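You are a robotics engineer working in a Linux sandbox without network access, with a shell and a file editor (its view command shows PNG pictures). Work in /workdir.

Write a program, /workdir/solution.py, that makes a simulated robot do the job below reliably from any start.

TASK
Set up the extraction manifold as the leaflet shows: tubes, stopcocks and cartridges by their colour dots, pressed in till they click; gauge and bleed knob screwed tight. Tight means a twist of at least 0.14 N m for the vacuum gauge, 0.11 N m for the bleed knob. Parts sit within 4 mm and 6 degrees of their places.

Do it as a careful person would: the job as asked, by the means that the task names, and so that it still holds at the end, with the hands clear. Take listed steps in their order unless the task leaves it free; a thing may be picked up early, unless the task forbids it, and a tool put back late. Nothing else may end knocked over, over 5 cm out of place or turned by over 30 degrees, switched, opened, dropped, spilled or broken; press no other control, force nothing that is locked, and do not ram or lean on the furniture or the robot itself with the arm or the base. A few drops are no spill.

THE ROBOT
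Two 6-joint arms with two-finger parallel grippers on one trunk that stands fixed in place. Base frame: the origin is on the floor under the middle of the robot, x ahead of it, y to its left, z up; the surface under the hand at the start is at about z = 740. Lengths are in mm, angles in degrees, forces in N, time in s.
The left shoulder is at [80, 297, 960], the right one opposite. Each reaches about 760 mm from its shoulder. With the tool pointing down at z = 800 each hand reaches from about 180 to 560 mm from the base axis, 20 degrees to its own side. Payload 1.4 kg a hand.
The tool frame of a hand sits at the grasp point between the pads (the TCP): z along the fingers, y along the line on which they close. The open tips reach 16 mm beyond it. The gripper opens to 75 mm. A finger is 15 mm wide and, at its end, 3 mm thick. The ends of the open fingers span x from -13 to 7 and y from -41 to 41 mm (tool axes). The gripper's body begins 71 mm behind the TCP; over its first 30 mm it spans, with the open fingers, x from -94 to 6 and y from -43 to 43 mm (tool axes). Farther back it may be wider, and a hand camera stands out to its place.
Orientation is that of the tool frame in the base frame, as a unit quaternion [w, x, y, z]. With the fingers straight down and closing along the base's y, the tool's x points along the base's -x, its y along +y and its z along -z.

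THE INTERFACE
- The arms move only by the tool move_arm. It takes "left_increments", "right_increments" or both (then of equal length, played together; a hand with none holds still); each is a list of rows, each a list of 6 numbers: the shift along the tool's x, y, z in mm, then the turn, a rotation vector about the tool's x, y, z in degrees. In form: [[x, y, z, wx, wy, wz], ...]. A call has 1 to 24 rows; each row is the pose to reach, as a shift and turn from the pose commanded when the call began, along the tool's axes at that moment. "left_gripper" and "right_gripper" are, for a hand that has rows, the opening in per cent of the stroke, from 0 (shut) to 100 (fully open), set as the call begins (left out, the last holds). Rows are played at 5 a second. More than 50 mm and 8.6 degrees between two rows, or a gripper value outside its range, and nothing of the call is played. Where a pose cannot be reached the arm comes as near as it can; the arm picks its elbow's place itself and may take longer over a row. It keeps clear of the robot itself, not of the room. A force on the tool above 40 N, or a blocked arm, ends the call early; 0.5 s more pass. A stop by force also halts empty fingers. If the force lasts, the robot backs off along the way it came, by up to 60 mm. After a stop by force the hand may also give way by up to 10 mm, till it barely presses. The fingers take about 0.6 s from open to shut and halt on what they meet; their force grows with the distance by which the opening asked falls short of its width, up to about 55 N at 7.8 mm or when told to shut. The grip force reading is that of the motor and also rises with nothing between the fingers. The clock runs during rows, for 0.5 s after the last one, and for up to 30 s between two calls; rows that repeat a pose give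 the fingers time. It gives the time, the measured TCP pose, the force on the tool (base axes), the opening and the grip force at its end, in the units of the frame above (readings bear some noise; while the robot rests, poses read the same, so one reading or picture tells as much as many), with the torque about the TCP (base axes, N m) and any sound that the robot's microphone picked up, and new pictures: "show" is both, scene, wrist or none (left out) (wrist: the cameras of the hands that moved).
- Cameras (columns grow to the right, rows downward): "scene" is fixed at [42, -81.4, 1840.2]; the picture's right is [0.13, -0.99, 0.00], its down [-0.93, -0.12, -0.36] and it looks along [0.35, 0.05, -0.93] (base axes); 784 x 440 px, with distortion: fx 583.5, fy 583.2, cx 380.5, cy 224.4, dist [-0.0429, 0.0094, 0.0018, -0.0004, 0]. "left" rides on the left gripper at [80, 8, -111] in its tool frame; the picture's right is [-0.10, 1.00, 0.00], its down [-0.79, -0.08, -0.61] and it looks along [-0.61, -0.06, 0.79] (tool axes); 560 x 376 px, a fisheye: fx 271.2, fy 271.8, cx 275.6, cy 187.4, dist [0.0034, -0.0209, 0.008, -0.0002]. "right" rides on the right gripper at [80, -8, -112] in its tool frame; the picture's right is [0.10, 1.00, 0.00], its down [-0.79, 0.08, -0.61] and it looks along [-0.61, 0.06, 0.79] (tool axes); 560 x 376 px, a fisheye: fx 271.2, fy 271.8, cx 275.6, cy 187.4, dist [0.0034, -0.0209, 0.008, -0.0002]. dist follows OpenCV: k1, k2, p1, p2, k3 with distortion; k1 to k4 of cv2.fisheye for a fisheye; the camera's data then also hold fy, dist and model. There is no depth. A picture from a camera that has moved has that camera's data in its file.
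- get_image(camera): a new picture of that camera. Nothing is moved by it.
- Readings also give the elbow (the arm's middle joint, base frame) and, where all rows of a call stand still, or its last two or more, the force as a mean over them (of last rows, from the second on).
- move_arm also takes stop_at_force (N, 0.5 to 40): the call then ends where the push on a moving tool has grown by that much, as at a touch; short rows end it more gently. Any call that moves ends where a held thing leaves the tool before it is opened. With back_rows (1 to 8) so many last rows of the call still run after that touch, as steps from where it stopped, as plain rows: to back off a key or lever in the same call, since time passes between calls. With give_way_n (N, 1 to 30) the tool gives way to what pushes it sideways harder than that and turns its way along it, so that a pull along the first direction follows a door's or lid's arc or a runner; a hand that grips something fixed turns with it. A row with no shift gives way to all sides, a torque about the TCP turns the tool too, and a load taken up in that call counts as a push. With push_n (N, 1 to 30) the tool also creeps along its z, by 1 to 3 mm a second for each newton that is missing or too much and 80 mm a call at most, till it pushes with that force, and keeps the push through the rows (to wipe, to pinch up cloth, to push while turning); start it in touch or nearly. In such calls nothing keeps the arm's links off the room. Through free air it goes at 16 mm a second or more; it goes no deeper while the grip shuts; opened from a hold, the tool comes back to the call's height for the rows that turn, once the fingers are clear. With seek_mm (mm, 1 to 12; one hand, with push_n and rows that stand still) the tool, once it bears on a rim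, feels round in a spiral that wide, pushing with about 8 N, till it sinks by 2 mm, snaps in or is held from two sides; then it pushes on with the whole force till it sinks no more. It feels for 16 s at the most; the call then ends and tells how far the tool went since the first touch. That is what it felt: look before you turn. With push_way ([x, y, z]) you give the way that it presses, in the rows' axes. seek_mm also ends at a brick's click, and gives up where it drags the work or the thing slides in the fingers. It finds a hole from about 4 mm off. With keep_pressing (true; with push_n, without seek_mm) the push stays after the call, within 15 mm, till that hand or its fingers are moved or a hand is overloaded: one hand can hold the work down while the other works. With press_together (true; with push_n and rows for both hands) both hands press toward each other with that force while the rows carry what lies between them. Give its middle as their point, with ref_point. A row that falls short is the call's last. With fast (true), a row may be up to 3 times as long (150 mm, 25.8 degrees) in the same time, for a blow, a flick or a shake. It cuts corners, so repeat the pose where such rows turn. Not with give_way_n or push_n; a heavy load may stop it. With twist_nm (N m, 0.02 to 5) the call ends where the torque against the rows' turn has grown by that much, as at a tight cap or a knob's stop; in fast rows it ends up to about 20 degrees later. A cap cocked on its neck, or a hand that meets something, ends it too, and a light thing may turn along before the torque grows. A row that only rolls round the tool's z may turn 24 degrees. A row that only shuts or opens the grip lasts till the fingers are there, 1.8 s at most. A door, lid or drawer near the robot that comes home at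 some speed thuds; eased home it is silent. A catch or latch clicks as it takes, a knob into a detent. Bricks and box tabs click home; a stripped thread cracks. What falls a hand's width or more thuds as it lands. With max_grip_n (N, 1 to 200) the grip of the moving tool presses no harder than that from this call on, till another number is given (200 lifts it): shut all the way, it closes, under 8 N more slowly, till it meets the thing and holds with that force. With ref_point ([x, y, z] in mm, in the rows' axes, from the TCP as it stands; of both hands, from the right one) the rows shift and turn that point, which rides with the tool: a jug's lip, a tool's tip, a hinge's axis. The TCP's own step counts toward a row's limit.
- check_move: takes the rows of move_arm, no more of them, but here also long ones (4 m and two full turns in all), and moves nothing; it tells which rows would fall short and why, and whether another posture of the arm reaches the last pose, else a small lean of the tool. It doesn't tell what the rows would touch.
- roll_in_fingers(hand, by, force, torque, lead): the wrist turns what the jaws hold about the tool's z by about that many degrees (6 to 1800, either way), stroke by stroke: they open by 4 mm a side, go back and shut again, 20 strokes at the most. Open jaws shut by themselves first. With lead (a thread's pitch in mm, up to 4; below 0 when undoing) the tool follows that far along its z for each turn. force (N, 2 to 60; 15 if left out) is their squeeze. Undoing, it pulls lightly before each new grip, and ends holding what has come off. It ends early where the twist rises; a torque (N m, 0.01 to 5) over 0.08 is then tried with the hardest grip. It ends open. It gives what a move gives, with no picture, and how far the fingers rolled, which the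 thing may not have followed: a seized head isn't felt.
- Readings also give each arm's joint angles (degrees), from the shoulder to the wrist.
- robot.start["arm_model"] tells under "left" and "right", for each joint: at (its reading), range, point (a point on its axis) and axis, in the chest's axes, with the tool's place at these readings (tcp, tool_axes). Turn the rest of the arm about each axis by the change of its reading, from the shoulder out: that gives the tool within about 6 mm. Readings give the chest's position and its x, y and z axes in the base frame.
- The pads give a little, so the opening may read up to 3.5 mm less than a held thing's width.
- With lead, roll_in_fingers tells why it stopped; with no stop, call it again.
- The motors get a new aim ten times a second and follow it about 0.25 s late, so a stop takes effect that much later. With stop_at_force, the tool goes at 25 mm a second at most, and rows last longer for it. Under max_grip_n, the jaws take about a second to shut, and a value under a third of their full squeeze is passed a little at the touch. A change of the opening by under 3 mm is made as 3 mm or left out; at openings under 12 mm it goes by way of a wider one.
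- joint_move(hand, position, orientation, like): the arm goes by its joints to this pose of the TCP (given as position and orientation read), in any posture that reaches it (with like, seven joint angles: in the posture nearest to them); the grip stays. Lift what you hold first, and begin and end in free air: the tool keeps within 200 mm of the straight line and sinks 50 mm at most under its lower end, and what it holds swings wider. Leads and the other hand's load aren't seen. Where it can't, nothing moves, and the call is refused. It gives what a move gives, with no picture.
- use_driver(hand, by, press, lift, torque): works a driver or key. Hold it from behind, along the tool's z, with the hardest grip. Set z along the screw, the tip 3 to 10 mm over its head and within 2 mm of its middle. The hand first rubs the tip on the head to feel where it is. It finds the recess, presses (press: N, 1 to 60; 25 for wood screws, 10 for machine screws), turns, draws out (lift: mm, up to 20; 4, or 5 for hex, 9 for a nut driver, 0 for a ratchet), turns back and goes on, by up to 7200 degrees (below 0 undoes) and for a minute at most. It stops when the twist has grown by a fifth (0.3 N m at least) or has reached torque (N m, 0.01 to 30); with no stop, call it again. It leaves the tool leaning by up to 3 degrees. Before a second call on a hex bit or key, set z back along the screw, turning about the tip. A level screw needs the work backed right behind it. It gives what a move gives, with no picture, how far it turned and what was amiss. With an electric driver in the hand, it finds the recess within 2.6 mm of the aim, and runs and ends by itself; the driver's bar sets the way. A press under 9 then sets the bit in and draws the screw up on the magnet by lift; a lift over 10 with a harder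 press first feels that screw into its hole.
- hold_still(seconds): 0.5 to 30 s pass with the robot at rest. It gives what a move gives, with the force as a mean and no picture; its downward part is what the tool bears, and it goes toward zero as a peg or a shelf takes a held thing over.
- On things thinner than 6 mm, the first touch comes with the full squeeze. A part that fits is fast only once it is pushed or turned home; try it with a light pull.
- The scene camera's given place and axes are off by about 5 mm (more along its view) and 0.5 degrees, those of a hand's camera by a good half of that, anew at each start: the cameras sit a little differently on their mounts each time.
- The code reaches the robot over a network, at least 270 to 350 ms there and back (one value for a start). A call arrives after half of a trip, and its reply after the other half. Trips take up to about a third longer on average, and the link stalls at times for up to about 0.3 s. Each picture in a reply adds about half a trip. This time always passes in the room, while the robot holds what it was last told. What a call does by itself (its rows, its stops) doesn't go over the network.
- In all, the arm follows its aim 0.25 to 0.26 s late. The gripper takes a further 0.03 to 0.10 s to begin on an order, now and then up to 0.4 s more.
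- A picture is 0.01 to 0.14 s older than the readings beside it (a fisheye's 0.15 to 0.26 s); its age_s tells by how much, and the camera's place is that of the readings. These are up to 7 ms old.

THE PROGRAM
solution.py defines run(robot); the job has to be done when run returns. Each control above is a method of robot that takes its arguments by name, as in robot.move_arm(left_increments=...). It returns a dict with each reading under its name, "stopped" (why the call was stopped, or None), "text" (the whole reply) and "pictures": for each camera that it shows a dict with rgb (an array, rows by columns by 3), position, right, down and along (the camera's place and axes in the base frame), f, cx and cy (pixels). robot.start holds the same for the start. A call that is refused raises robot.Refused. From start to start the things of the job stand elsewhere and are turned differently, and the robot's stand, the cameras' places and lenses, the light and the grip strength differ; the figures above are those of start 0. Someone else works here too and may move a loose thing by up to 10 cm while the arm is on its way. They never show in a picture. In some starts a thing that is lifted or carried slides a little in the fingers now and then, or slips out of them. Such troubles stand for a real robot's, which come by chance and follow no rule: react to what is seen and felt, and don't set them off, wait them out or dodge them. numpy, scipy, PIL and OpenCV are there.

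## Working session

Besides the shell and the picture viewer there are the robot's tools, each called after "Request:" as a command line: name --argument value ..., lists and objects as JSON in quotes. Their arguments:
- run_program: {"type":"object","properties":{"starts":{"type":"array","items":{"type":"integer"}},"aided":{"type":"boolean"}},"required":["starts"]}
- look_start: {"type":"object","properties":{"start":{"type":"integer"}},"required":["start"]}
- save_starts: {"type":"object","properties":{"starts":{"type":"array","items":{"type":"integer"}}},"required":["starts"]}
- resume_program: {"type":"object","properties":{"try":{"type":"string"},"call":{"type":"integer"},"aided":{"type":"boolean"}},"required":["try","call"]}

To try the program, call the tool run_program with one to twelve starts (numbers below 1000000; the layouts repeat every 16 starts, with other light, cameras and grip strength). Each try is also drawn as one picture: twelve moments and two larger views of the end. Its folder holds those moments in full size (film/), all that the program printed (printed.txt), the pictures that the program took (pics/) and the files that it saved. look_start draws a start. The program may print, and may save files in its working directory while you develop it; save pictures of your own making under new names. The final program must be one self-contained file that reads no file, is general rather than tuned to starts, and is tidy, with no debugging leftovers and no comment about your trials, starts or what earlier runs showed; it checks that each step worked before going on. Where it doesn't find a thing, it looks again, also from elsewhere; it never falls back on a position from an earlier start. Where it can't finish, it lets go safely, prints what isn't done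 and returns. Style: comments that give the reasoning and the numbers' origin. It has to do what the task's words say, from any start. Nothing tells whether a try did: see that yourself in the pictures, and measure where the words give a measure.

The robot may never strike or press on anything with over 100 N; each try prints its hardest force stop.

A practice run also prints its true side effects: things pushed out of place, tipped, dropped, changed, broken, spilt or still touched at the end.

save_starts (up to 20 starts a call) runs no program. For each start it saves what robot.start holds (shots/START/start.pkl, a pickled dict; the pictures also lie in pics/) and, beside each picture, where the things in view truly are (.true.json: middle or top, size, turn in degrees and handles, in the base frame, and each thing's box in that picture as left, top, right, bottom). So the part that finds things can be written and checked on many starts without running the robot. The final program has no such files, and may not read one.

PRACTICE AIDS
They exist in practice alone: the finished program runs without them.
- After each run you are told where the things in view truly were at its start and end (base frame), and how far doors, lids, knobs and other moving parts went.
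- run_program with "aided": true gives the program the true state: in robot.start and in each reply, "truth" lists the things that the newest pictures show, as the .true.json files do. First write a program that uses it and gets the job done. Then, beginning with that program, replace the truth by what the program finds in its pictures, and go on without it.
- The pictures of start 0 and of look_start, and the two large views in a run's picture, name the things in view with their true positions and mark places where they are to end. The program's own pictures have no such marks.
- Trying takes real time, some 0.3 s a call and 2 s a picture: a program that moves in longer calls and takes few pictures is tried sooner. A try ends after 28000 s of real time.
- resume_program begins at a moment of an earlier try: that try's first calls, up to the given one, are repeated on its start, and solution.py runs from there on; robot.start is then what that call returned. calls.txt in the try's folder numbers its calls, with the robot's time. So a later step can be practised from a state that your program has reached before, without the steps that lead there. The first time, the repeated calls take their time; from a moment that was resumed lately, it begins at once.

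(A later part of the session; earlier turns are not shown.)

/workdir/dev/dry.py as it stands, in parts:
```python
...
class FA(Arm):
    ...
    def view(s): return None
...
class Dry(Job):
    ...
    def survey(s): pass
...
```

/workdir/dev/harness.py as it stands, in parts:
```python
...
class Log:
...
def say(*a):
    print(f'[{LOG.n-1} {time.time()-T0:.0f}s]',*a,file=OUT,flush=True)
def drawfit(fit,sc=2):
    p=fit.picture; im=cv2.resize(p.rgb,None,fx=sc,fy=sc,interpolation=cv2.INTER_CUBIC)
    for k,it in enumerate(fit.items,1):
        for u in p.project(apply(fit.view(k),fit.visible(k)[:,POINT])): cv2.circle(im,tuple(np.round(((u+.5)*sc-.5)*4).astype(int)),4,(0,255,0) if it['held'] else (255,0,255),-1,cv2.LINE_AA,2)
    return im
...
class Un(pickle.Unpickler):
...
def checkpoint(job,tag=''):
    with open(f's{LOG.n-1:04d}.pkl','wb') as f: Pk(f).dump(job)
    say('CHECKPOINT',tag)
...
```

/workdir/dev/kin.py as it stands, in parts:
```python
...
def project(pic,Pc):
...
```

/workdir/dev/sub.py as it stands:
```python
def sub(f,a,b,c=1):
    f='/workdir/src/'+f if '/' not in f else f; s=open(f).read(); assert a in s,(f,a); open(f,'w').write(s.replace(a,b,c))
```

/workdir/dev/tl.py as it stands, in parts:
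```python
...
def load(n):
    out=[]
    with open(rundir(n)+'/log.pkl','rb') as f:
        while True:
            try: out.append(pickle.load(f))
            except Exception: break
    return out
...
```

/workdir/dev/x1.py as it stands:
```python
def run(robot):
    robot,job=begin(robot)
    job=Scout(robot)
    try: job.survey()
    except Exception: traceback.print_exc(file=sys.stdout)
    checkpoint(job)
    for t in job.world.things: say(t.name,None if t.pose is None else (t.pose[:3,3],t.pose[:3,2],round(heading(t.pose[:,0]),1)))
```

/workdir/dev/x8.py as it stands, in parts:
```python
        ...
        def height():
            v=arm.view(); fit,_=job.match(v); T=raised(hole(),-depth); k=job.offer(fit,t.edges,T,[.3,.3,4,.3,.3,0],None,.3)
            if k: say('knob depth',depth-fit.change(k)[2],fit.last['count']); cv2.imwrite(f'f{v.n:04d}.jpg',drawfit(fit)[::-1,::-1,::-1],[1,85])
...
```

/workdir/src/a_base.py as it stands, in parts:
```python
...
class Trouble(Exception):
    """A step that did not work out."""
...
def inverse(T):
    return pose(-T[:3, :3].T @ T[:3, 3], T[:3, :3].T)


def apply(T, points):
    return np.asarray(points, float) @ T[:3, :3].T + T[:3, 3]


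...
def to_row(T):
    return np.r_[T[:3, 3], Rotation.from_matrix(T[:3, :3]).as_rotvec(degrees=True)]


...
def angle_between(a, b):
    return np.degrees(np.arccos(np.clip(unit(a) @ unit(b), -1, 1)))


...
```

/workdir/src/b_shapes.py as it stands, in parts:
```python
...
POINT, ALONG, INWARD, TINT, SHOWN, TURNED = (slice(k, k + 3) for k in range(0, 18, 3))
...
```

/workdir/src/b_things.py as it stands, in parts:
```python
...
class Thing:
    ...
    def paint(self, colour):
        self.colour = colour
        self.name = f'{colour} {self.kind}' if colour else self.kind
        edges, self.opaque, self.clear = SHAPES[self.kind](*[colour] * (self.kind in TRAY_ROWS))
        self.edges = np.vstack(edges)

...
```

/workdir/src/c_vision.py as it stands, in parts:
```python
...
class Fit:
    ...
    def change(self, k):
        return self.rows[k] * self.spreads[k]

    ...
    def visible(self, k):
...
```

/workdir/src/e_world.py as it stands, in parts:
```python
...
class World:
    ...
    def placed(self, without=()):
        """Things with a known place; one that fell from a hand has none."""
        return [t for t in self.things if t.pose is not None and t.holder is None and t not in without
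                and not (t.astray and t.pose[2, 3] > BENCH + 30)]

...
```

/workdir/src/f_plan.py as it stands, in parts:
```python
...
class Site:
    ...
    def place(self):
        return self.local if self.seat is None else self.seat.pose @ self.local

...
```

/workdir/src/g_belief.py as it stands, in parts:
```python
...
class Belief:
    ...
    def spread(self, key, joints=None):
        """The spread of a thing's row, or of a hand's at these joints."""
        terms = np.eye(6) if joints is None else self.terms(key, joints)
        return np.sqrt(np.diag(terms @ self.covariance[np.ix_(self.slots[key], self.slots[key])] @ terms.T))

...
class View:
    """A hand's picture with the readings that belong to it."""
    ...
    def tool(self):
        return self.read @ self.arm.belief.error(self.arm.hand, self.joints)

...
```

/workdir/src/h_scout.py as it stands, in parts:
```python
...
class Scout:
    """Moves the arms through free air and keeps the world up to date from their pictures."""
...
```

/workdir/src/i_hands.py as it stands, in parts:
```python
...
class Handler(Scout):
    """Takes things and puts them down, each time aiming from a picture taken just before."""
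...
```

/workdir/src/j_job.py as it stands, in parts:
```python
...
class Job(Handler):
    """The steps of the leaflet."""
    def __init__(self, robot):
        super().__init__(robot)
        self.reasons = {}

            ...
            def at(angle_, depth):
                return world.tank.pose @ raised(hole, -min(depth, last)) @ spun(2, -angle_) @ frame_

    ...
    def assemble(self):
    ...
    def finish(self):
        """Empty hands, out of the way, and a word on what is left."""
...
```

```bash
cd /workdir; cat src/i_hands.py src/j_job.py
```

```text
# ---------------------------------------------------------------- taking and placing

# Where to try next if a part misses its hole: across and along the closing line. Across comes
# first, as only that way can a part have shifted between the pads.
ASIDE = ((0, 0), (0, 0), (1.5, 0), (-1.5, 0), (0, 1.5), (0, -1.5), (3, 0), (-3, 0), (4.5, 0), (-4.5, 0))


class Handler(Scout):
    """Takes things and puts them down, each time aiming from a picture taken just before."""

    def lower(self, arm, T, step):
        """Go down to a pose or till something bears; friction can fake a light touch, so it is tried twice."""
        for force in (6, 11):
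            if arm.line(T, step, stop_at_force=force) or arm.place()[2, 3] < T[2, 3] + 6.5:
                return

    def approach(self, arm, site, frame_, opening):
        """Bring the open fingers round a thing."""
        thing = site.thing

        def at(height):
            return raised(thing.pose @ frame_, height)

        self.travel(arm, at(site.hover(frame_)), opening)
        self.confirm(arm, thing)
        if max(apart(site.at, thing.pose)) > 6:
            raise Trouble(f'the {thing.name} is not quite where it seemed')
        if site.hover(frame_) > 36:
            arm.line(at(site.hover(frame_) - 9), 4)
        arm.line(at(18), 6)
        if thing.seat is None:
            self.confirm(arm, thing)
        self.lower(arm, at(0), 4)
        if apart(arm.place(), at(0))[0] > 7:
            thing.astray = thing.seat is None
            raise Trouble(f'the fingers do not get round the {thing.name}')

    def seize(self, arm, site, number):
        thing, table = site.thing, site.table
        frame_, width, span = table.frame[number], table.width[number], table.span[number]
        opening = site.opening(arm.hand, frame_, span)
        self.approach(arm, site, frame_, opening)
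        # The pads bring a thing into the middle and square it to themselves; the rest of a miss stays.
        miss = to_row(inverse(arm.place()) @ thing.pose @ frame_) * (1, 0, 1, 0, 1, 0)
        arm.grip(0, max_grip_n=200)
        if not width - PAD_GIVE < arm.gap < span + 2.5:
            thing.astray = thing.seat is None or arm.gap < width
            arm.grip(opening)
            raise Trouble(f'the fingers missed the {thing.name}')
        arm.load, arm.width, arm.span = thing, width, span
        arm.hold = arm.grasp = from_row(miss) @ inverse(frame_)
        thing.holder, thing.seat, thing.vouched = arm, None, False

    def put(self, arm, site):
        """Set the held thing into a site and let go of it."""
        thing, planned, spin = arm.load, None, None

        def at(height, aside=NONE):
            return pose(aside + height * EZ) @ site.place() @ spin @ inverse(arm.hold)

        for attempt, (across, along) in enumerate(ASIDE):
            # A thing that has slid far in the fingers needs another pose of the hand.
            for _ in range(2):
                if planned is None or max(apart(planned, arm.hold)) > 6:
                    planned, (cost, spin) = arm.hold, site.spin_for(arm.hand, arm.hold, arm.span)
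                    if np.isinf(cost):
                        raise Trouble(f'the {thing.name} lies badly in the hand')
                    self.travel(arm, at(site.lift))
                    if site.seat is self.world.tray:
                        self.confirm(arm, site.seat)
                    else:
                        self.match(arm.view())
            arm.line(at(site.depth + 8), 3.5)
            self.match(arm.view())
            closing = unit(at(0)[:3, 1] * (1, 1, 0))
            aside = across * np.cross(closing, EZ) + along * closing
            # Two short steps use up the joints' friction before the part meets the rim.
            for height in (4.5, 2):
                arm.line(at(site.depth + height, aside), 2, stop_at_force=8)
            if site.seat is self.world.lid:
                arm.line(at(site.depth - 4, aside), 1.5)
                seated = self.click_home(arm, site, trusting=attempt % 2)
            else:
                self.lower(arm, at(-4, aside), 2 if site.depth < 30 else 4.5)
                seated = self.offset(arm, site)[2] < max(3.5, site.depth / 6)
            if seated:
                if site.seat is self.world.tank and thing.kind in VALVE_HOLES:
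                    arm.press(8)
                self.release(arm, site, spin)
                return
            arm.line(raised(arm.place(), site.depth + 8 - self.offset(arm, site)[2]), 5, trust=0)
        raise Trouble(f'the {thing.name} does not go in')

    def offset(self, arm, site):
        """How far the foot of the thing in the hand is from its place."""
        return (arm.place() @ arm.hold - site.place())[:3, 3]

    def click_home(self, arm, site, trusting):
        """Press a part into its socket till it snaps. False if it has missed the socket."""
        arm.heard = ''
        arm.press(4)
        offset = self.offset(arm, site)
        if np.hypot(*offset[:2]) > 7 or offset[2] < -4 or offset[2] > site.depth - 1 + 3 * trusting:
            return 'snap' in arm.heard
        # The fits take up to 25 N, and friction in the joints eats a quarter of what is asked.
        for force in (24, 34, 42):
            arm.press(force)
            if 'snap' in arm.heard:
                arm.load.done = True
                return True
            if self.offset(arm, site)[2] > site.depth - 2.5:
                return False
        # It is in but has not snapped. Pulling it out would lift the lid, so it stays for another press.
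        return True

    def release(self, arm, site, spin):
        thing = arm.load
        frame_ = spin @ inverse(arm.hold)
        arm.load = thing.holder = None
        self.settle(thing, site, spin)
        arm.relax()
        arm.grip(site.opening(arm.hand, frame_, arm.span))
        arm.line(raised(arm.place(), site.hover(frame_)))

    def set_down(self, arm):
        """Get rid of a held thing where it can be taken anew: in a free hole, or else on the bench."""
        thing = arm.load
        for find in (free_holes, free_spots):
            sites = find(self.world, thing)
            costs = [site.spin_for(arm.hand, arm.hold, arm.span)[0] for site in sites]
            for k in np.argsort(costs)[:2]:
                if arm.load and np.isfinite(costs[k]):
                    with contextlib.suppress(Trouble):
                        self.put(arm, sites[k])
        if arm.load:
            self.let_go(arm)

    def let_go(self, arm):
        """Lower a held thing, as it lies in the hand, onto the most open spot in reach."""
        thing, room = arm.load, bench_room(self.world, arm.load)
        joints = posture(arm.hand, tool_pose(shoulder(arm.hand) * (1, 1, 0) + (350, 0, BENCH + 150), 0, 10))
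        poses = [links(arm.hand, np.r_[swing, joints[1:]])[6] for swing in range(-50, 70, 5)]
        self.travel(arm, max(poses, key=lambda T: room(footprint(thing, T @ arm.hold)).min()))
        arm.line(raised(arm.place(), -128), 5, stop_at_force=8)
        arm.lose()
        arm.grip(STROKE)
        arm.withdraw()

    def drag(self, site):
        """Pull the lid along the bench toward where it can be lifted."""
        pull = best_drag(self.world, site)
        if pull is None:
            raise Impasse('the lid is out of reach')
        hand, frame_, hook, shift = pull
        arm, opening = self.arms[hand], 60 if hook else 32
        self.approach(arm, site, frame_, opening)
        if not hook:
            arm.grip(0, max_grip_n=30)
        # The soft wrist is set against the lid's friction of about 2 N, and a hook is kept down.
        start, force = arm.place(), 2 * unit(shift) - 1.0 * hook * EZ
        count = int(np.linalg.norm(shift) / 7) + 1
        arm.follow([straining(hand, pose(shift * k / count) @ start, force * min(1, k / 3), 16 * EZ)
                    for k in range(1, count + 1)], 0, stop_at_force=18)
        arm.relax()
        self.world.put(site.thing, pose((arm.place() - start)[:3, 3] * (1, 1, 0)) @ site.thing.pose)
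        site.thing.astray = True
        arm.grip(opening)
        arm.withdraw()

    def recover(self, thing, sites):
        """Get back to empty hands and a known place for the thing."""
        for arm in self.arms.values():
            arm.withdraw()
            if arm.load:
                self.set_down(arm)
        if thing.astray:
            self.relocate(thing, sites)

    def bring(self, thing, goals):
        """Carry a thing to one of the sites that `goals` gives, with as many stops and new tries as it needs."""
        sites, reason = [], 'it takes too many stops'
        for _ in range(10):
            try:
                self.recover(thing, sites)
                local = thing.pose if thing.seat is None else inverse(thing.seat.pose) @ thing.pose
                start, ends = Site(self.world, thing, thing.seat, local, thing.depth), goals()
                leg = route(self.world, start, ends)
                if leg:
                    hand, number, end = leg
                    arm, sites = self.arms[hand], [start, end]
                    self.seize(arm, start, number)
                    arm.line(raised(arm.place(), start.lift))
                    self.put(arm, end)
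                    if end in ends:
                        return
                elif thing is self.world.lid:
                    self.drag(start)
                else:
                    raise Impasse(f'no hand can bring the {thing.name} to its place')
            except Impasse:
                raise
            except Trouble as trouble:
                reason = trouble
                self.world.mishaps += [arm.place() for arm in self.arms.values()]
        raise Impasse(f'gave up on the {thing.name}: {reason}')


# ---------------------------------------------------------------- the job

# Valve parts: how deep they drop before the thread takes, how deep they end, the pitch, and a
# grip that slips at about 0.35 N m. So the fingers act as a torque wrench, at twice what is asked.
THREADS = {'gauge': (6, 10, 1.25, 21), 'knob': (1, 8, 1.1, 26)}
# The rise of the twist, over what the joints' friction takes, that counts as tight.
TIGHT = 0.17


class Job(Handler):
    """The steps of the leaflet."""

    def __init__(self, robot):
        super().__init__(robot)
        self.reasons = {}

    def fit(self, thing, seat, place, depth):
        self.bring(thing, lambda: [Site(self.world, thing, seat, pose(place), depth)])

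    def fit_valve(self, thing):
        first = THREADS[thing.kind][0]
        self.fit(thing, self.world.tank, (*VALVE_HOLES[thing.kind], BLOCK_TOP - first), first)
        self.screw(thing)

    def screw(self, thing):
        """Turn a valve part clockwise, stroke by stroke, till the fingers slip on it."""
        world, (first, last, pitch, squeeze) = self.world, THREADS[thing.kind]
        hole = pose((*VALVE_HOLES[thing.kind], BLOCK_TOP))
        hand, frame_, angle = best_stroke(Site(world, thing, world.tank, raised(hole, -last)))
        arm, width = self.arms[hand], ROUND_GRIPS[thing.kind][0]
        angles, opening = np.linspace(0, angle, int(angle / 7.5) + 2), width + 2 * SLACK
        thing.pose = world.tank.pose @ raised(hole, -first)
        self.approach(arm, Site(world, thing, world.tank, raised(hole, -first)), frame_, opening)

        def stroke(turned, shut):
            """To and fro once. Gives the twist at the far end."""
            def at(angle_, depth):
                return world.tank.pose @ raised(hole, -min(depth, last)) @ spun(2, -angle_) @ frame_

            # In the first turn the hand runs ahead of the thread, which presses the part into it.
            depth, lead = first + pitch * turned / 360, pitch / 360 + shut * (turned < 360) / angle
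            arm.follow([at(a, depth + lead * a) for a in angles[1:]], 0, shut, opening=0 if shut else opening,
                       max_grip_n=squeeze)
            twist, caught = arm.torque[2], abs(arm.gap - width) < PAD_GIVE or not shut
            if shut and turned < 360 <= turned + angle:
                caught = caught and self.holds_fast(arm)
            if not caught:
                arm.grip(opening)
                thing.astray = True
                raise Trouble(f'the thread of the {thing.name} does not take')
            arm.follow([at(a, depth + pitch * angle * shut / 360) for a in angles[-2::-1]], 0, shut, opening=opening)
            return twist

        twists = [stroke(0, False)]
        for turned in range(0, round(360 * ((last - first) / pitch + 3)), angle):
            twists.append(stroke(turned, True))
            if len(twists) > 3 and min(twists[-3:]) > max(np.median(twists[:-3]), 0) + TIGHT:
                thing.pose, thing.depth, thing.done = world.tank.pose @ raised(hole, -last), last, True
                arm.withdraw()
                return
        raise Impasse(f'the {thing.name} does not get tight')

    def holds_fast(self, arm):
        """Try the part in the fingers with a light pull."""
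        start = arm.place()
        arm.line(raised(start, 9), 1.5, stop_at_force=7)
        rise = (arm.place() - start)[2, 3]
        arm.line(start, 2, trust=0)
        return rise < 5.5

    def fit_into_tank(self, thing, height):
        """The rack and the lid: a picture has to show them in place."""
        tank = self.world.tank
        self.fit(thing, tank, (0, 0, height), TANK_RIM - height)
        arm = min(self.arms.values(), key=lambda some: apart(some.place(), tank.pose)[0])
        for skip in range(3):
            if thing in self.match(self.look_at(apply(tank.pose, (0, 0, 140)), skip) if skip else arm.view())[1]:
                if max(apart(thing.pose, raised(tank.pose, height))) < 4:
                    thing.done = True
                    return
        raise Trouble(f'the {thing.name} does not sit right')

    def fit_tube(self, tube):
        self.fit(tube, self.world.rack, (PORTS[tube.colour], 0, 4), RACK_TOP - 4)
        tube.done = True

    def stand_up(self, part):
        """A lying part goes into the tray first, while the lid is not yet in the way."""
        if part.seat is None:
            with contextlib.suppress(Trouble):
                self.bring(part, lambda: free_holes(self.world, part))

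    def fit_on_lid(self, part):
        """Stopcocks and the plug go 7 mm into the lid, cartridges 8 mm into the stopcocks."""
        lid, x = self.world.lid, PORTS[part.colour or 'grey']
        height, depth = (LID_TOP + 20, 8) if part.kind == 'cartridge' else (LID_TOP - 7, 7)
        if part.kind == 'cartridge' and not any(t.kind == 'stopcock' and t.colour == part.colour for t in self.world.riders(lid)):
            raise Impasse(f'the {part.name} has no stopcock to go on')
        if part.seat is lid:
            self.press_again(part)
        else:
            self.fit(part, lid, (x, 0, height), depth)
        if not part.done:
            raise Trouble(f'the {part.name} was not heard to click')

    def press_again(self, part):
        """Press a part that stands in its socket, with the grip that suits that place best."""
        site = Site(self.world, part, part.seat, inverse(part.seat.pose) @ part.pose, part.depth)
        cost, hand, number = transfer(site, site)
        if np.isinf(cost):
            raise Impasse(f'no hand gets at the {part.name}')
        arm, frame_ = self.arms[hand], site.table.frame[number]
        self.seize(arm, site, number)
        self.click_home(arm, site, trusting=True)
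        self.release(arm, site, frame_ @ arm.hold)

    def attempt(self, step, things):
        """Do a step for each of the things; one that fails is tried again after the others."""
        for _ in range(3):
            for thing in things:
                if not thing.done:
                    try:
                        step(thing)
                    except Trouble as trouble:
                        self.reasons[thing] = trouble
        return all(thing.done for thing in things)

    def assemble(self):
        world = self.world
        self.survey()
        # From the far port to the near one, so that nothing is carried over parts that stand already.
        tubes, cartridges, stopcocks = (sorted(world.parts[kind], key=lambda t: -PORTS[t.colour]) for kind in TRAY_ROWS)
        self.attempt(self.fit_valve, [world.gauge, world.knob])
        if self.attempt(lambda rack: self.fit_into_tank(rack, TANK_FLOOR), [world.rack]) and self.attempt(self.fit_tube, tubes):
            for cartridge in cartridges:
                self.stand_up(cartridge)
            if self.attempt(lambda lid: self.fit_into_tank(lid, LID_HEIGHT), [world.lid]):
                self.attempt(self.fit_on_lid, [world.plug] + stopcocks)
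                self.attempt(self.fit_on_lid, cartridges)

    def finish(self):
        """Empty hands, out of the way, and a word on what is left."""
        for arm in self.arms.values():
            with contextlib.suppress(Trouble):
                arm.withdraw()
                if arm.load:
                    self.set_down(arm)
                self.travel(arm, PARKED)
        world = self.world
        for thing in world.things:
            if not thing.done and thing not in (world.tank, world.tray, world.stand, world.leaflet):
                print(f'Not done: the {thing.name} ({self.reasons.get(thing, "an earlier step failed")}).')


def run(robot):
    job = Job(robot)
    try:
        job.assemble()
    except Trouble as trouble:
        print(f'Stopped: {trouble}.')
    job.finish()
```

```bash
cd /workdir; cat dev/harness.py dev/mk.sh dev/x8.py dev/tr.sh dev/mo.py dev/dry.py dev/sub.py
```

```text
# ================================================================ development only
import pickle, time, sys, re, os, traceback, glob
np.set_printoptions(precision=1,suppress=True,linewidth=220)
class Log:
    def __init__(s,r,n=0):
        s.r=r; s.start=r.start; s.Refused=r.Refused; s.f=open('log.pkl','wb'); s.n=n; s.put('start',{},r.start); s.truth={}
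    def put(s,name,kw,out):
        o=out
        if isinstance(out,dict):
            o=dict(out)
            if 'pictures' in o: o['pictures']={c:{k:(cv2.imencode('.png',v)[1].tobytes() if k=='rgb' else v) for k,v in p.items()} for c,p in o['pictures'].items()}
        pickle.dump((s.n,name,kw,o),s.f); s.f.flush(); s.n+=1
    def __getattr__(s,name):
        def call(**kw):
            try: out=getattr(s.r,name)(**kw)
            except s.r.Refused as e:
                s.put(name,kw,{'refused':str(e)}); raise
            s.put(name,kw,out); s.last=out
            for t in out.get('truth') or []: s.truth[t['name']]=t
            return out
        return call
LOG=None; T0=time.time(); OUT=None
def say(*a):
    print(f'[{LOG.n-1} {time.time()-T0:.0f}s]',*a,file=OUT,flush=True)
def drawfit(fit,sc=2):
    p=fit.picture; im=cv2.resize(p.rgb,None,fx=sc,fy=sc,interpolation=cv2.INTER_CUBIC)
    for k,it in enumerate(fit.items,1):
        for u in p.project(apply(fit.view(k),fit.visible(k)[:,POINT])): cv2.circle(im,tuple(np.round(((u+.5)*sc-.5)*4).astype(int)),4,(0,255,0) if it['held'] else (255,0,255),-1,cv2.LINE_AA,2)
    return im
_match=Scout.match
def match(self,view,*a,**k):
    before=view.tool(); sp=self.belief.spread(view.arm.hand,view.joints)
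    fit,seen=_match(self,view,*a,**k)
    say('look',view.arm.hand[0],'d',to_row(inverse(before)@view.tool()),' '.join(f"{t.name.replace(' ','_')}:{fit.items[n-1]['count']}/{fit.items[n-1]['share']*100:.0f}" for t,n in seen.items()),*(['HELD',fit.change(seen[view.load])] if view.load in seen else ['HELD?',fit.last['count'],round(fit.last['share'],2)] if view.load else []))
    if view.n==LOG.n-1: cv2.imwrite(f'f{view.n:04d}.jpg',drawfit(fit)[::-1,::-1,::-1],[1,85])
    return fit,seen
Scout.match=match
_vi=View.__init__
def vi(self,*a): _vi(self,*a); self.n=LOG.n-1
View.__init__=vi
_accept=Scout.accept
def accept(self,thing,s):
    _accept(self,thing,s); say('found',thing.name,'in',s.view.n,s.count,round(s.share,2),thing.pose[:3,3],thing.pose[:3,2],round(heading(thing.pose[:,0]),1))
Scout.accept=accept
_scan=Scout.scan
def scan(self,view,thing,*a):
    r=_scan(self,view,thing,*a)
    if r and (a or thing.kind in RESTS): say('scan',thing.name,view.n,' '.join(f'{s.merit:.0f}/{s.share*100:.0f}@{s.pose[0,3]:.0f},{s.pose[1,3]:.0f}^{s.pose[2,2]:.0f}' for s in r[:3]))
    return r
Scout.scan=scan
_play=Arm.play
def play(self,rows,opening=None,**o):
    r0=self.read; a0=self.aim; ok=_play(self,rows,opening,**o); want=a0@from_row(np.array(rows[-1],float))
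    extra=[l[:150] for l in self.text.split('\n') if not re.match(r'(left|right)_|time|chest|stops so|(left|right) joints allow|truth',l)]
    say(self.hand[0],len(rows),'d',self.read[:3,3]-r0[:3,3],'err',self.read[:3,3]-want[:3,3],round(apart(self.read,want)[1],1),'at',self.place()[:3,3],'F',self.force,'T',np.round(self.torque*100).astype(int),'gap',self.gap,{**o,**({} if opening is None else {'open':round(float(opening),1)})} or '',*extra)
    return ok
Arm.play=play
class Pk(pickle.Pickler):
    def persistent_id(s,o):
        if isinstance(o,Log): return 'LOG'
        if isinstance(o,type) and globals().get(o.__name__) is o and o.__module__==Scout.__module__: return o.__name__
class Un(pickle.Unpickler):
    def persistent_load(s,n): return LOG if n=='LOG' else globals()[n]
def checkpoint(job,tag=''):
    with open(f's{LOG.n-1:04d}.pkl','wb') as f: Pk(f).dump(job)
    say('CHECKPOINT',tag)
def begin(robot,resume=None):
    global LOG,OUT
    OUT=open('trace.txt','w')
    if resume and robot.start['time']>0:
        LOG=Log(robot,resume[1]); job=Un(open(glob.glob(f'/workdir/runs/{resume[0]}*/s{resume[1]:04d}.pkl')[0],'rb')).load()
        for a in job.arms.values():
            if not hasattr(a,'aim'): a.aim=a.read
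        for t in job.world.things: t.paint(t.colour)
        return LOG,job
    LOG=Log(robot); return LOG,None
#!/bin/bash
cd /workdir; cat src/*.py dev/harness.py dev/$1 > solution.py; python -m py_compile solution.py && rm -rf __pycache__
def run(robot):
    robot,job=begin(robot,('017',76)); w=job.world; t=w.knob; arm=job.arms['right']
    try:
        for a in job.arms.values(): job.belief.mean[job.belief.slots[a.hand]]=0; s=job.belief.slots[a.hand]; job.belief.covariance[s]=0; job.belief.covariance[:,s]=0; job.belief.covariance[s,s]=1
        job.match(arm.view())
        hole=lambda: w.tank.pose@pose((*VALVE_HOLES['knob'],BLOCK_TOP))
        off=lambda: (inverse(hole())@arm.place()@arm.hold)[:3,3]
        say('off',off())
        arm.play([np.zeros(6)]*2,push_n=6,seek_mm=3,push_way=(arm.read[:3,:3].T@-EZ).tolist()); say(arm.text[-100:])
        job.match(arm.view()); say('off',off()); depth=-off()[2]
        job.release(arm,34,30); t.pose=raised(hole(),-depth); t.seat=w.tank; checkpoint(job)
        site=Site(w,t,w.tank,pose((*VALVE_HOLES['knob'],BLOCK_TOP-depth-3)),0,4)
        ROUND_GRIPS['knob']=(26,26,((25,9,0),))
        h,g,ang=best_stroke(site); arm=job.arms[h]; say(h,g.key,g.azimuth,ang)
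        job.travel(arm,raised(t.pose@g.frame,30),34); job.match(arm.view())
        at=lambda a,d: raised(hole(),-d)@spun(2,-a)@g.frame
        arm.line(at(0,depth-12),5); arm.line(at(0,depth),4,stop_at_force=10); checkpoint(job)
        angles=np.linspace(0,ang,int(ang/7.5)+2); turned=0; tight=0
        def height():
            v=arm.view(); fit,_=job.match(v); T=raised(hole(),-depth); k=job.offer(fit,t.edges,T,[.3,.3,4,.3,.3,0],None,.3)
            if k: say('knob depth',depth-fit.change(k)[2],fit.last['count']); cv2.imwrite(f'f{v.n:04d}.jpg',drawfit(fit)[::-1,::-1,::-1],[1,85])
        for k in range(60):
            d=lambda a: depth+(turned+a)/360*1.0*(tight==0)
            force=26 if tight<2 else (40,200,200)[tight-2]
            arm.follow([at(a,d(a)) for a in angles[1:]],0,True,opening=0,max_grip_n=force)
            if arm.torque[2]>.2 or tight:
                if not tight: depth=d(ang)
                tight+=1
            turned+=ang; say('turned',turned)
            arm.follow([at(a,d(0)) for a in angles[-2::-1]],0,True,opening=34)
            if k%3==0 or tight: height()
            if tight==5 or turned>2400: break
    except Exception: traceback.print_exc(file=sys.stdout)
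#!/bin/bash
# tr.sh from to [run] : lines of the newest trace
d=$(ls -d /workdir/runs/${3}* | tail -1); awk -F'[[ ]' -v a=${1:-0} -v b=${2:-99999} '$2>=a && $2<=b' $d/trace.txt | sed -e 's/ the force on the tool changed by as much.*/ TOUCH/' -e 's/  */ /g' -e 's/\[ /[/g' -e 's/ \]/]/g' -e "s/'//g" | cut -c1-${W:-260}
import sys,glob,cv2,numpy as np
# mo.py run cols scale n1 n2 ... : montage of overlay pictures (r prefix = raw)
d=sorted(glob.glob(f'/workdir/runs/{sys.argv[1]}*'))[-1]; cols=int(sys.argv[2]); crop=sys.argv[3]; ims=[]
for a in sys.argv[4:]:
    if a[0]=='r':
        im=cv2.imread(sorted(glob.glob(f'{d}/pics/{int(a[1:]):03d}_*.png'))[0]); im=cv2.resize(im[::-1,::-1] if im.shape[1]==560 else im,(1120,752),interpolation=cv2.INTER_CUBIC)
    else: im=cv2.imread(f'{d}/f{int(a):04d}.jpg')
    im=im[260:752,280:840].copy() if crop=='c' else cv2.resize(im,None,fx=float(crop),fy=float(crop),interpolation=cv2.INTER_AREA)
    cv2.putText(im,a,(4,18),0,.6,(0,255,255),2); ims.append(im)
while len(ims)%cols: ims.append(0*ims[0])
cv2.imwrite('/workdir/v/a.png',np.vstack([np.hstack(ims[i:i+cols]) for i in range(0,len(ims),cols)]))
# offline dry run of the planner with a fake robot
from t10 import full
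from lib import *
import sys,time,copy,traceback
np.set_printoptions(precision=0,suppress=True)
def world_of(s):
    o=full(s); w=World()
    for a,b in zip(w.things,o.things):
        a.paint(b.colour); a.pose=b.pose.copy()
        if b.seat is not None: a.seat=w.tray; a.depth=770-a.pose[2,3]
    if s==15: w.stand.pose=pose((0,-60,0))@w.stand.pose
    w.stocked=True; w.mark_borders(); return w
class FA(Arm):
    def __init__(s,hand,belief):
        s.hand,s.belief=hand,belief; s.load=s.hold=s.grasp=None; s.refuge=0; s.heard=''; s.gap=75; s.joints=PARKED.astype(float); s.read=s.aim=links(hand,s.joints)[6]; s.torque=np.zeros(3); s.n=0; s.rows=0
        s.mount=pose((80,0,-111))
    def play(s,rows,opening=None,**o):
        s.aim=s.read=s.aim@from_row(np.array(rows[-1],float)); s.joints=posture(s.hand,s.read); s.n+=1; s.rows+=len(rows)
        if leeway(s.joints).min()<-1: OUT.append(f'LIMIT{leeway(s.joints).min():.0f}')
        if opening is not None: s.gap=opening or WIDTH[0]
        s.heard+='snap'; return True
    def view(s): return None
    def press(s,f): s.heard+='snap'
WIDTH=[0]; OUT=[]
class Dry(Job):
    def __init__(s,n):
        s.world=world_of(n); s.belief=Belief(s.world); s.arms={h:FA(h,s.belief) for h in HANDS}; s.reasons={}
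    def survey(s): pass
    def match(s,*a): return None,s.world.things
    def confirm(s,*a): pass
    def offset(s,*a): return np.zeros(3)
    def seize(s,arm,site,n):
        t=site.table; WIDTH[0]=t.width[n]; s.c=site.best(arm.hand,t.key[n])[0]
        OUT.append(f"{site.thing.kind[:3]}:{arm.hand[0]}{t.lean[n]:.0f}"+(f"t{t.tilt[n]:.0f}" if t.tilt[n] else '')+(f"h{t.height[n]:.0f}" if site.thing.kind in('cartridge','gauge','knob') else ''))
        Job.seize(s,arm,site,n)
    def put(s,arm,site):
        c=site.spin_for(arm.hand,arm.hold,arm.span)[0]+s.c
        OUT[-1]+=(f"({c:.0f})" if c>14 else '')+('' if site.seat in(s.world.tank,s.world.lid) or (site.seat is s.world.rack and abs(site.local[0,3]-PORTS[site.thing.colour])<1) else '>'+(site.seat.kind if site.seat else f'bench{site.at[:2,3]}^{site.at[2,2]:.0f}'))
        Job.put(s,arm,site)
    def lower(s,arm,T,step): arm.line(raised(T,4) if arm.load else T,step)
    def screw(s,t):
        w=s.world; hole=pose((*VALVE_HOLES[t.kind],BLOCK_TOP-THREADS[t.kind][1]))
        h,f,a=best_stroke(Site(w,t,w.tank,hole)); OUT.append(f'screw:{h[0]}{a}@{np.degrees(np.arcsin(-f[2,0])):.0f}'); t.done=True; t.pose=w.tank.pose@hole
    def relocate(s,t,sites=()): t.astray=False
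    def attempt(s,step,things):
        r=Job.attempt(s,step,things); OUT.append('|'); return r
_bd=best_drag
def best_drag(w,site):
    r=_bd(w,site); OUT.append('drag:'+(f"{r[0][0]}{'hook' if r[2] else 'pinch'}x{r[1][0,3]:.0f}L{np.degrees(np.arcsin(-r[1][2,0])):.0f}t{np.degrees(np.arcsin(r[1][2,1])):.0f}{r[3][:2]}" if r else 'NONE')); return r
import lib; lib.best_drag=best_drag
_ti=Trouble.__init__
def ti(s,m): OUT.append(f'!{m}!'); Exception.__init__(s,m)
Trouble.__init__=ti
if __name__=='__main__':
  for n in map(int,sys.argv[1:]):
    OUT.clear(); t0=time.time(); j=Dry(n)
    try: j.assemble(); j.finish()
    except Exception: traceback.print_exc()
    print(n,' '.join(OUT)[:1500],f"[{time.time()-t0:.0f}s {sum(a.n for a in j.arms.values())} calls {sum(a.rows for a in j.arms.values())} rows]",flush=True)
def sub(f,a,b,c=1):
    f='/workdir/src/'+f if '/' not in f else f; s=open(f).read(); assert a in s,(f,a); open(f,'w').write(s.replace(a,b,c))
```

```bash
cd /workdir/dev; cat lay.py lib.py; cat t10.py | head -50; OMP_NUM_THREADS=1 python dry.py 3 5 & OMP_NUM_THREADS=1 python dry.py 8 11; wait
```

```text
from t10 import full
from lib import *
def draw(w,label='',S=.42,extra=()):
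    im=np.full((int(800*S),int(1400*S),3),255,np.uint8); P=lambda p:(int((700-p[1])*S),int((850-p[0])*S))
    col=dict(tank=(160,160,0),rack=(120,120,120),lid=(0,170,220),tray=(200,120,80),stand=(90,90,90),leaflet=(0,0,0),gauge=(0,0,255),knob=(0,130,255),cartridge=(200,0,150))
    cv2.rectangle(im,P((179,428)),P((50,-428)),(210,210,210),-1)
    for h in HANDS:
        for r in (480,620): cv2.circle(im,P(shoulder(h)),int(r*S),(220,220,220),1)
    for t in w.placed():
        for T,half,r in t.solids():
            c=apply(T,np.array(list(itertools.product((-1,1),repeat=3)))*half); cv2.polylines(im,[cv2.convexHull(np.array([P(p) for p in c]))],True,col.get(t.kind,(0,160,0)),1)
        if t.kind in('rack','lid'): cv2.circle(im,P(apply(t.pose,(-90,-28,0))),3,(0,0,255),-1)
    cv2.putText(im,str(label),(5,20),0,.7,(0,0,0),2); im[:,-1]=0; im[-1]=0
    return im
if __name__=='__main__':
    ims=[draw(full(s),s) for s in range(16)]
    cv2.imwrite('/workdir/v/a.png',np.vstack([np.hstack(ims[i:i+3]+[ims[0]*0]*(3-len(ims[i:i+3]))) for i in range(0,16,3)]))
import glob
for f in sorted(glob.glob('/workdir/src/*.py')): exec(compile(open(f).read(),f,'exec'))
import tl, pickle
from tl import load, pics, montage, survey, truth0, rundir
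def tcp(r,hand): return pose(r[hand+'_position'],Rotation.from_quat(np.roll(r[hand+'_orientation'],-1)).as_matrix())
def drawfit(fit,sc=2,im=None):
    p=fit.picture
    if im is None:
        im=p.rgb.copy(); im[p.hidden>0]=im[p.hidden>0]*.6+np.array([60,0,0])
        im=cv2.resize(im,None,fx=sc,fy=sc,interpolation=cv2.INTER_CUBIC)
    for k,it in enumerate(fit.items,1):
        e=fit.visible(k)
        for u in p.project(apply(fit.view(k),e[:,POINT])): cv2.circle(im,tuple(np.round(((u+.5)*sc-.5)*4).astype(int)),4,(255,0,255),-1,cv2.LINE_AA,2)
    return im
from t6 import *
def full(s):
    w=layout(s); L=pickle.load(open(f'full{s}.pkl','rb'))
    for t in w.things:
        if L[t.name] is not None: t.pose=L[t.name]
    if s==15: w.leaflet.pose=w.tank.pose@pose((-30,180,0)); w.stand.pose=w.tank.pose@pose((130,-190,0)); w.knob.pose=pose((220,-236,740)); w.gauge.pose=pose((230,-100,740))
    if s==6: w.gauge.pose=spun(2,180,(227,-392,740))@RESTS['gauge'][1]
    if s in(8,12): w.knob.pose=w.knob.pose@RESTS['knob'][2]
    if s==7: w.parts['cartridge'][0].pose=pose((400,380,740))@RESTS['cartridge'][0]
    return w
def desc(way,a,b):
    if way is None: return '--'
    c,h,g1,g2=way; T1=a.at@g1.frame; T2=b.at@g2.frame
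    return f'{h[0]}{c:.0f}{list(g1.key)}az{heading(-T1[:,0]+T1[:,2]*0):.0f}/{heading(-T2[:,0]):.0f} r{a.room(h,g1):.1f}/{b.room(h,g2):.1f}'.replace(' ','',len(g1.key)-1)
if __name__=='__main__':
  for s in map(int,sys.argv[1:]):
    w=full(s); T=w.tank.pose; t0=time.time(); out=[]
    def go(t,at,l1,l2,s1=5,s2=2.5):
        a=Site(w,t,t.pose,l1,s1); b=Site(w,t,at,l2,s2); way=transfer(a,b,enough=3)
        if way: out.append(t.name[:3]+':'+way[1][0]+str(way[2].key[0 if t.kind not in('rack','lid') else 1]))
        else:
            f=lambda S:''.join(h[0] for h in HANDS if any(S.best(h,k) for k in S.reachable(h)))
            out.append(t.name[:3]+':X('+f(a)+'>'+f(b)+')')
        t.seat=None; t.pose=at
    for t in (w.gauge,w.knob): go(t,T@pose((*VALVE_HOLES[t.kind],BLOCK_TOP-9)),30,25,8)
    go(w.rack,T@pose((0,0,7)),30,125); out.append('|')
    by=lambda k:sorted(w.parts[k],key=lambda t:-PORTS[t.colour])
    for t in by('tube'): go(t,w.rack.pose@pose((PORTS[t.colour],0,4)),35,60,4,2)
    out.append('|'); go(w.lid,T@pose((0,0,102)),30,35); out.append('|')
    for t in by('stopcock'): go(t,w.lid.pose@pose((PORTS[t.colour],0,34)),25,25)
    go(w.plug,w.lid.pose@pose((90,0,34)),25,25); out.append('|')
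    for t in by('cartridge'): go(t,w.lid.pose@pose((PORTS[t.colour],0,61)),35,30,3,2)
    print(s,' '.join(out),round(time.time()-t0),flush=True)
3 gau:r45t-10h30(20) screw:r100@40 kno:r25h22 screw:r140@40 | rac:r-5>bench[ 430. -405.]^1 rac:r25 | tub:l35>rack tub:r25 tub:r50 tub:l55 tub:l35 tub:l45 | car:l-55h45(15)>tray drag:rhookx0L25t0[-130.   11.] lid:r-20 | plu:r20 sto:l60 sto:l50 sto:r35 sto:l40 sto:l35 | car:l60h45 car:l55h45 car:l50h45 car:l45h45 car:l45h45 | [19s 377 calls 2390 rows]
8 gau:r25h30 screw:r100@40 kno:r-130h18(15)>bench[320. -18.]^0 kno:r55h22 screw:r140@40 | rac:r25 | tub:r60 tub:r45 tub:l45>rack tub:r20 tub:r40 tub:r50 | car:l-55h45>tray lid:r30 | plu:r15 sto:r35 sto:r45 sto:r20 sto:l50 sto:r30 | car:l70h70 car:r60h45 car:l60h45 car:l55h45 car:l50h45 | [20s 379 calls 2492 rows]
11 gau:r30h30 screw:r100@40 kno:r20h22 screw:r140@40 | rac:r40 | tub:l45 tub:r65(18) tub:l50 tub:l30 tub:l40 | car:l-90h45(22)>bench[360. 110.]^0 car:l55h45>tray drag:rhookx-0L45t0[-189.   17.] lid:r0>bench[340.   0.]^1 lid:l55 | plu:r30 sto:l45 sto:l40 sto:l35 sto:l35 sto:l30 | car:l55h45 car:l50h45 car:l45h45 car:l45h45 car:l40h45 | [19s 390 calls 2441 rows]
Not done: the blue cartridge (no hand can bring the blue cartridge to its place).
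5 gau:l40h30 screw:r60@-30 kno:r35h22 screw:l40@0 | rac:r15 | tub:l30 tub:r60 tub:l35 tub:l20 tub:l15 | !no hand can bring the blue cartridge to its place! lid:r0 | plu:l35 sto:l35 sto:l30 sto:l25 sto:l20 sto:l20 | car:l40h45 !no hand can bring the blue cartridge to its place! car:l30h45 car:l35h45 car:l35h45 !no hand can bring the blue cartridge to its place! !no hand can bring the blue cartridge to its place! | [23s 308 calls 2014 rows]
```

```bash
cd /workdir/dev; df -h /workdir | tail -1; du -sh ../runs; cat rp.py; cat t19.py; cat tl.py | head -60; ls ../runs/021_start1 | head -20; cat ../runs/021_start1/printed.txt | head
```

```text
/dev/vda        252G  2.0G   80G   3% /
451M	../runs
# offline: load a checkpoint and logged pictures
from lib import *
import io
class Un(pickle.Unpickler):
    def persistent_load(s,n): return None if n=='LOG' else globals()[n]
def state(run,n): return Un(open(glob.glob(f'/workdir/runs/{run}*/s{n:04d}.pkl')[0],'rb')).load()
def views(job,run):
    out={}
    for i,c,p,r,_ in pics(run+'*'):
        if c!='scene':
            job.arms[c].gap=r[c+'_finger_gap']; out[i]=View(job.arms[c],p)
    return out
from rp import *
import sys
def held(run,n,sc=6,box=(250,300,105,175)):
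    job=state(run,n); w=job.world
    for t in w.things: t.paint(t.colour)
    V=views(job,run); v=V[n]; v.load,v.hold=v.arm.load,v.arm.hold
    fit,seen=job.match(v); print(n,fit.last['count'],round(fit.last['share'],2),fit.change(seen[v.load]).round(1) if v.load in seen else None)
    im=drawfit(fit,sc); c=(fit.picture.project(apply(inverse(v.arm.mount),(0,0,12)))*sc).astype(int)
    return np.ascontiguousarray(im[max(0,c[1]-55*sc):c[1]+45*sc,c[0]-28*sc:c[0]+28*sc][::-1,::-1,::-1])
if __name__=='__main__':
    ims=[held(*(lambda r,n:(r,int(n)))(*a.split(':'))) for a in sys.argv[1:]]
    h=min(i.shape[0] for i in ims); cv2.imwrite('/workdir/v/a.png',np.hstack([i[:h] for i in ims]))
import pickle, glob, sys, os
from kin import *
np.set_printoptions(precision=2,suppress=True,linewidth=200)
def rundir(n):
    return sorted(glob.glob(f'/workdir/runs/{int(n):03d}_*'))[0]
def load(n):
    out=[]
    with open(rundir(n)+'/log.pkl','rb') as f:
        while True:
            try: out.append(pickle.load(f))
            except Exception: break
    return out
def pics(n):
    """list of (call, cam, pic, last readings, truth)"""
    res=[]; last=None
    for i,name,kw,o in load(n):
        if name=='note' or not isinstance(o,dict): continue
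        if 'left_position' in o: last=o
        for c,p in o.get('pictures',{}).items():
            p=dict(p); p['rgb']=cv2.imdecode(np.frombuffer(p['rgb'],np.uint8),1)
            res.append((i,c,p,last,o.get('truth')))
    return res
def montage(ims,cols,fn,scale=1,rot=False,labels=None):
    out=[]
    for k,im in enumerate(ims):
        im=np.ascontiguousarray(im[::-1,::-1] if rot else im)
        if im.ndim==2: im=np.dstack([im]*3)
        if scale!=1: im=cv2.resize(im,None,fx=scale,fy=scale,interpolation=cv2.INTER_CUBIC if scale>1 else cv2.INTER_AREA)
        im=im.copy()
        if labels: cv2.putText(im,str(labels[k]),(4,16),0,0.55,(255,255,0),2)
        out.append(im)
    h=max(i.shape[0] for i in out); w=max(i.shape[1] for i in out)
    out=[np.pad(i,((0,h-i.shape[0]),(0,w-i.shape[1]),(0,0))) for i in out]
    while len(out)%cols: out.append(np.zeros_like(out[0]))
    cv2.imwrite('/workdir/v/'+fn+'.png',np.vstack([np.hstack(out[i:i+cols]) for i in range(0,len(out),cols)])[:,:,::-1])
def rundir(n):
    if isinstance(n,str): return sorted(glob.glob(f'/workdir/runs/{n}'))[0]
    return sorted(glob.glob(f'/workdir/runs/{int(n):03d}_*'))[0]
def survey(s): return f'00[56]_start{s}'
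def truth0(s):
    import json
    T={}
    for c in ['scene','left','right']:
        for t in json.load(open(f'/workdir/shots/{s}/pics/000_{c}.true.json'))['things']: T[t['name']]=t
    return T
calls.txt
f0077.jpg
f0079.jpg
f0083.jpg
f0088.jpg
f0095.jpg
f0102.jpg
f0109.jpg
f0116.jpg
f0123.jpg
f0130.jpg
f0137.jpg
f0144.jpg
f0151.jpg
f0158.jpg
f0165.jpg
f0172.jpg
f0179.jpg
f0186.jpg
f0189.jpg
```

```bash
cd /workdir/dev; python - <<'E'
from sub import sub
h='/workdir/dev/harness.py'
s=open(h).read()
a=s.index('def drawfit'); b=s.index('_vi=View.__init__')
s=s[:a]+'''def drawfit(fit,sc=2,im=None):
    p=fit.picture; im=cv2.resize(p.rgb,None,fx=sc,fy=sc,interpolation=cv2.INTER_CUBIC) if im is None else im
    for k,it in enumerate(fit.items,1):
        for u in p.project(apply(fit.view(k),fit.visible(k)[:,POINT])): cv2.circle(im,tuple(np.round(((u+.5)*sc-.5)*4).astype(int)),4,(0,255,0) if it['held'] else (255,0,255),-1,cv2.LINE_AA,2)
    return im
HELD=[None]
_ml=Scout.match_load
def match_load(self,view,picture):
    HELD[0]=_ml(self,view,picture); return HELD[0]
Scout.match_load=match_load
_match=Scout.match
def match(self,view,*a,**k):
    before=view.tool(); arm=view.arm; HELD[0]=None; g=arm.grasp
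    fit,seen=_match(self,view,*a,**k); h=HELD[0]
    say('look',arm.hand[0],'d',to_row(inverse(before)@view.tool()),'sp',self.belief.spread(arm.hand,view.joints)[:3],' '.join(f"{t.name.replace(' ','_')}:{fit.items[n-1]['count']}/{fit.items[n-1]['share']*100:.0f}" for t,n in seen.items()),*(['HELD',h.change(1),h.last['count'],round(h.last['share'],2)] if h else ['HELD?'] if view.load else []))
    if view.n==LOG.n-1:
        im=drawfit(fit); im=drawfit(h,im=im) if h else im
        cv2.imwrite(f'f{view.n:04d}.jpg',im[::-1,::-1,::-1],[1,85])
        with open('looks.pkl','ab') as f: pickle.dump(dict(n=view.n,hand=arm.hand,before=before,tool=view.tool(),mount=arm.mount,gap=view.gap,grasp=g,hold=arm.hold,load=view.load and view.load.name,spread=self.belief.spread(arm.hand,view.joints),things={t.name:(t.pose,t.seat and t.seat.name,t.depth) for t in self.world.placed()}),f)
    return fit,seen
Scout.match=match
_ti=Trouble.__init__
def ti(s,m): say('TROUBLE',m); Exception.__init__(s,m)
Trouble.__init__=ti
def traced(cls,name,fmt):
    f=getattr(cls,name)
    def g(self,*a,**k):
        say('>>',name,fmt(self,*a,**k)); return f(self,*a,**k)
    setattr(cls,name,g)
sitename=lambda s: f"{s.thing.name}@{s.seat.name if s.seat else 'bench'}{s.local[:3,3]}"
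traced(Handler,'seize',lambda s,arm,site,n: f"{sitename(site)} {arm.hand} lean{site.table.lean[n]:.0f} tilt{site.table.tilt[n]:.0f} h{site.table.height[n]:.0f}")
traced(Handler,'put',lambda s,arm,site: sitename(site))
traced(Handler,'release',lambda s,arm,site,spin: f"off {s.offset(arm,site)} tilt {angle_between((arm.place()@arm.hold)[:3,2],site.at[:3,2]):.1f}")
traced(Handler,'drag',lambda s,site: sitename(site))
traced(Scout,'relocate',lambda s,t,*a: t.name)
traced(Job,'screw',lambda s,t: t.name)
_off=Handler.offset
def offset(s,arm,site):
    r=_off(s,arm,site); say('offset',r); return r
Handler.offset=offset
'''+s[b:]
s=s.replace("def say(*a):\n    print(f'[{LOG.n-1} {time.time()-T0:.0f}s]'","def say(*a):\n    print(f'[{LOG.n-1} {time.time()-T0:.0f}s]'")
a=s.index('def begin')
s=s[:a]+'''def stepped(name):
    f=getattr(Job,name)
    def g(self,thing,*a,**k):
        checkpoint(self,f'{name} {thing.name}'); return f(self,thing,*a,**k)
    setattr(Job,name,g)
for name in ('fit_valve','fit_into_tank','fit_tube','fit_on_lid','screw'): stepped(name)
def begin(robot,resume=None):
    global LOG,OUT
    OUT=open('trace.txt','w')
    if resume and robot.start['time']>0:
        LOG=Log(robot,resume[1]); job=Un(open(glob.glob(f'/workdir/runs/{resume[0]}*/s{resume[1]:04d}.pkl')[0],'rb')).load()
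        for t in job.world.things: t.paint(t.colour)
        return LOG,job
    LOG=Log(robot); return LOG,None
class Enough(Exception): pass
def run(robot):
    robot,job=begin(robot,RESUME)
    try:
        try:
            if job is None:
                job=Job(robot); job.survey()
            body(job)
        except Trouble as trouble:
            print(f'Stopped: {trouble}.')
        job.finish()
    except Exception: traceback.print_exc(file=sys.stdout)
    print(f'calls {LOG.n} real {time.time()-T0:.0f}s cpu {time.process_time():.0f}s troubles {TROUBLES[0]}')
def body(job): job.assemble()
RESUME=None; MAXT=99; TROUBLES=[0]
'''
s=s.replace("def ti(s,m): say('TROUBLE',m); Exception.__init__(s,m)","def ti(s,m):\n    say('TROUBLE',m); Exception.__init__(s,m); TROUBLES[0]+=1\n    if TROUBLES[0]>MAXT: raise Enough()")
open(h,'w').write(s)
sub('j_job.py',"        world = self.world\n        self.survey()\n","        world = self.world\n")
sub('j_job.py',"        job.assemble()\n","        job.survey()\n        job.assemble()\n")
E
echo "MAXT=3" > x9.py; ./mk.sh x9.py
```

```text
(no output)
```

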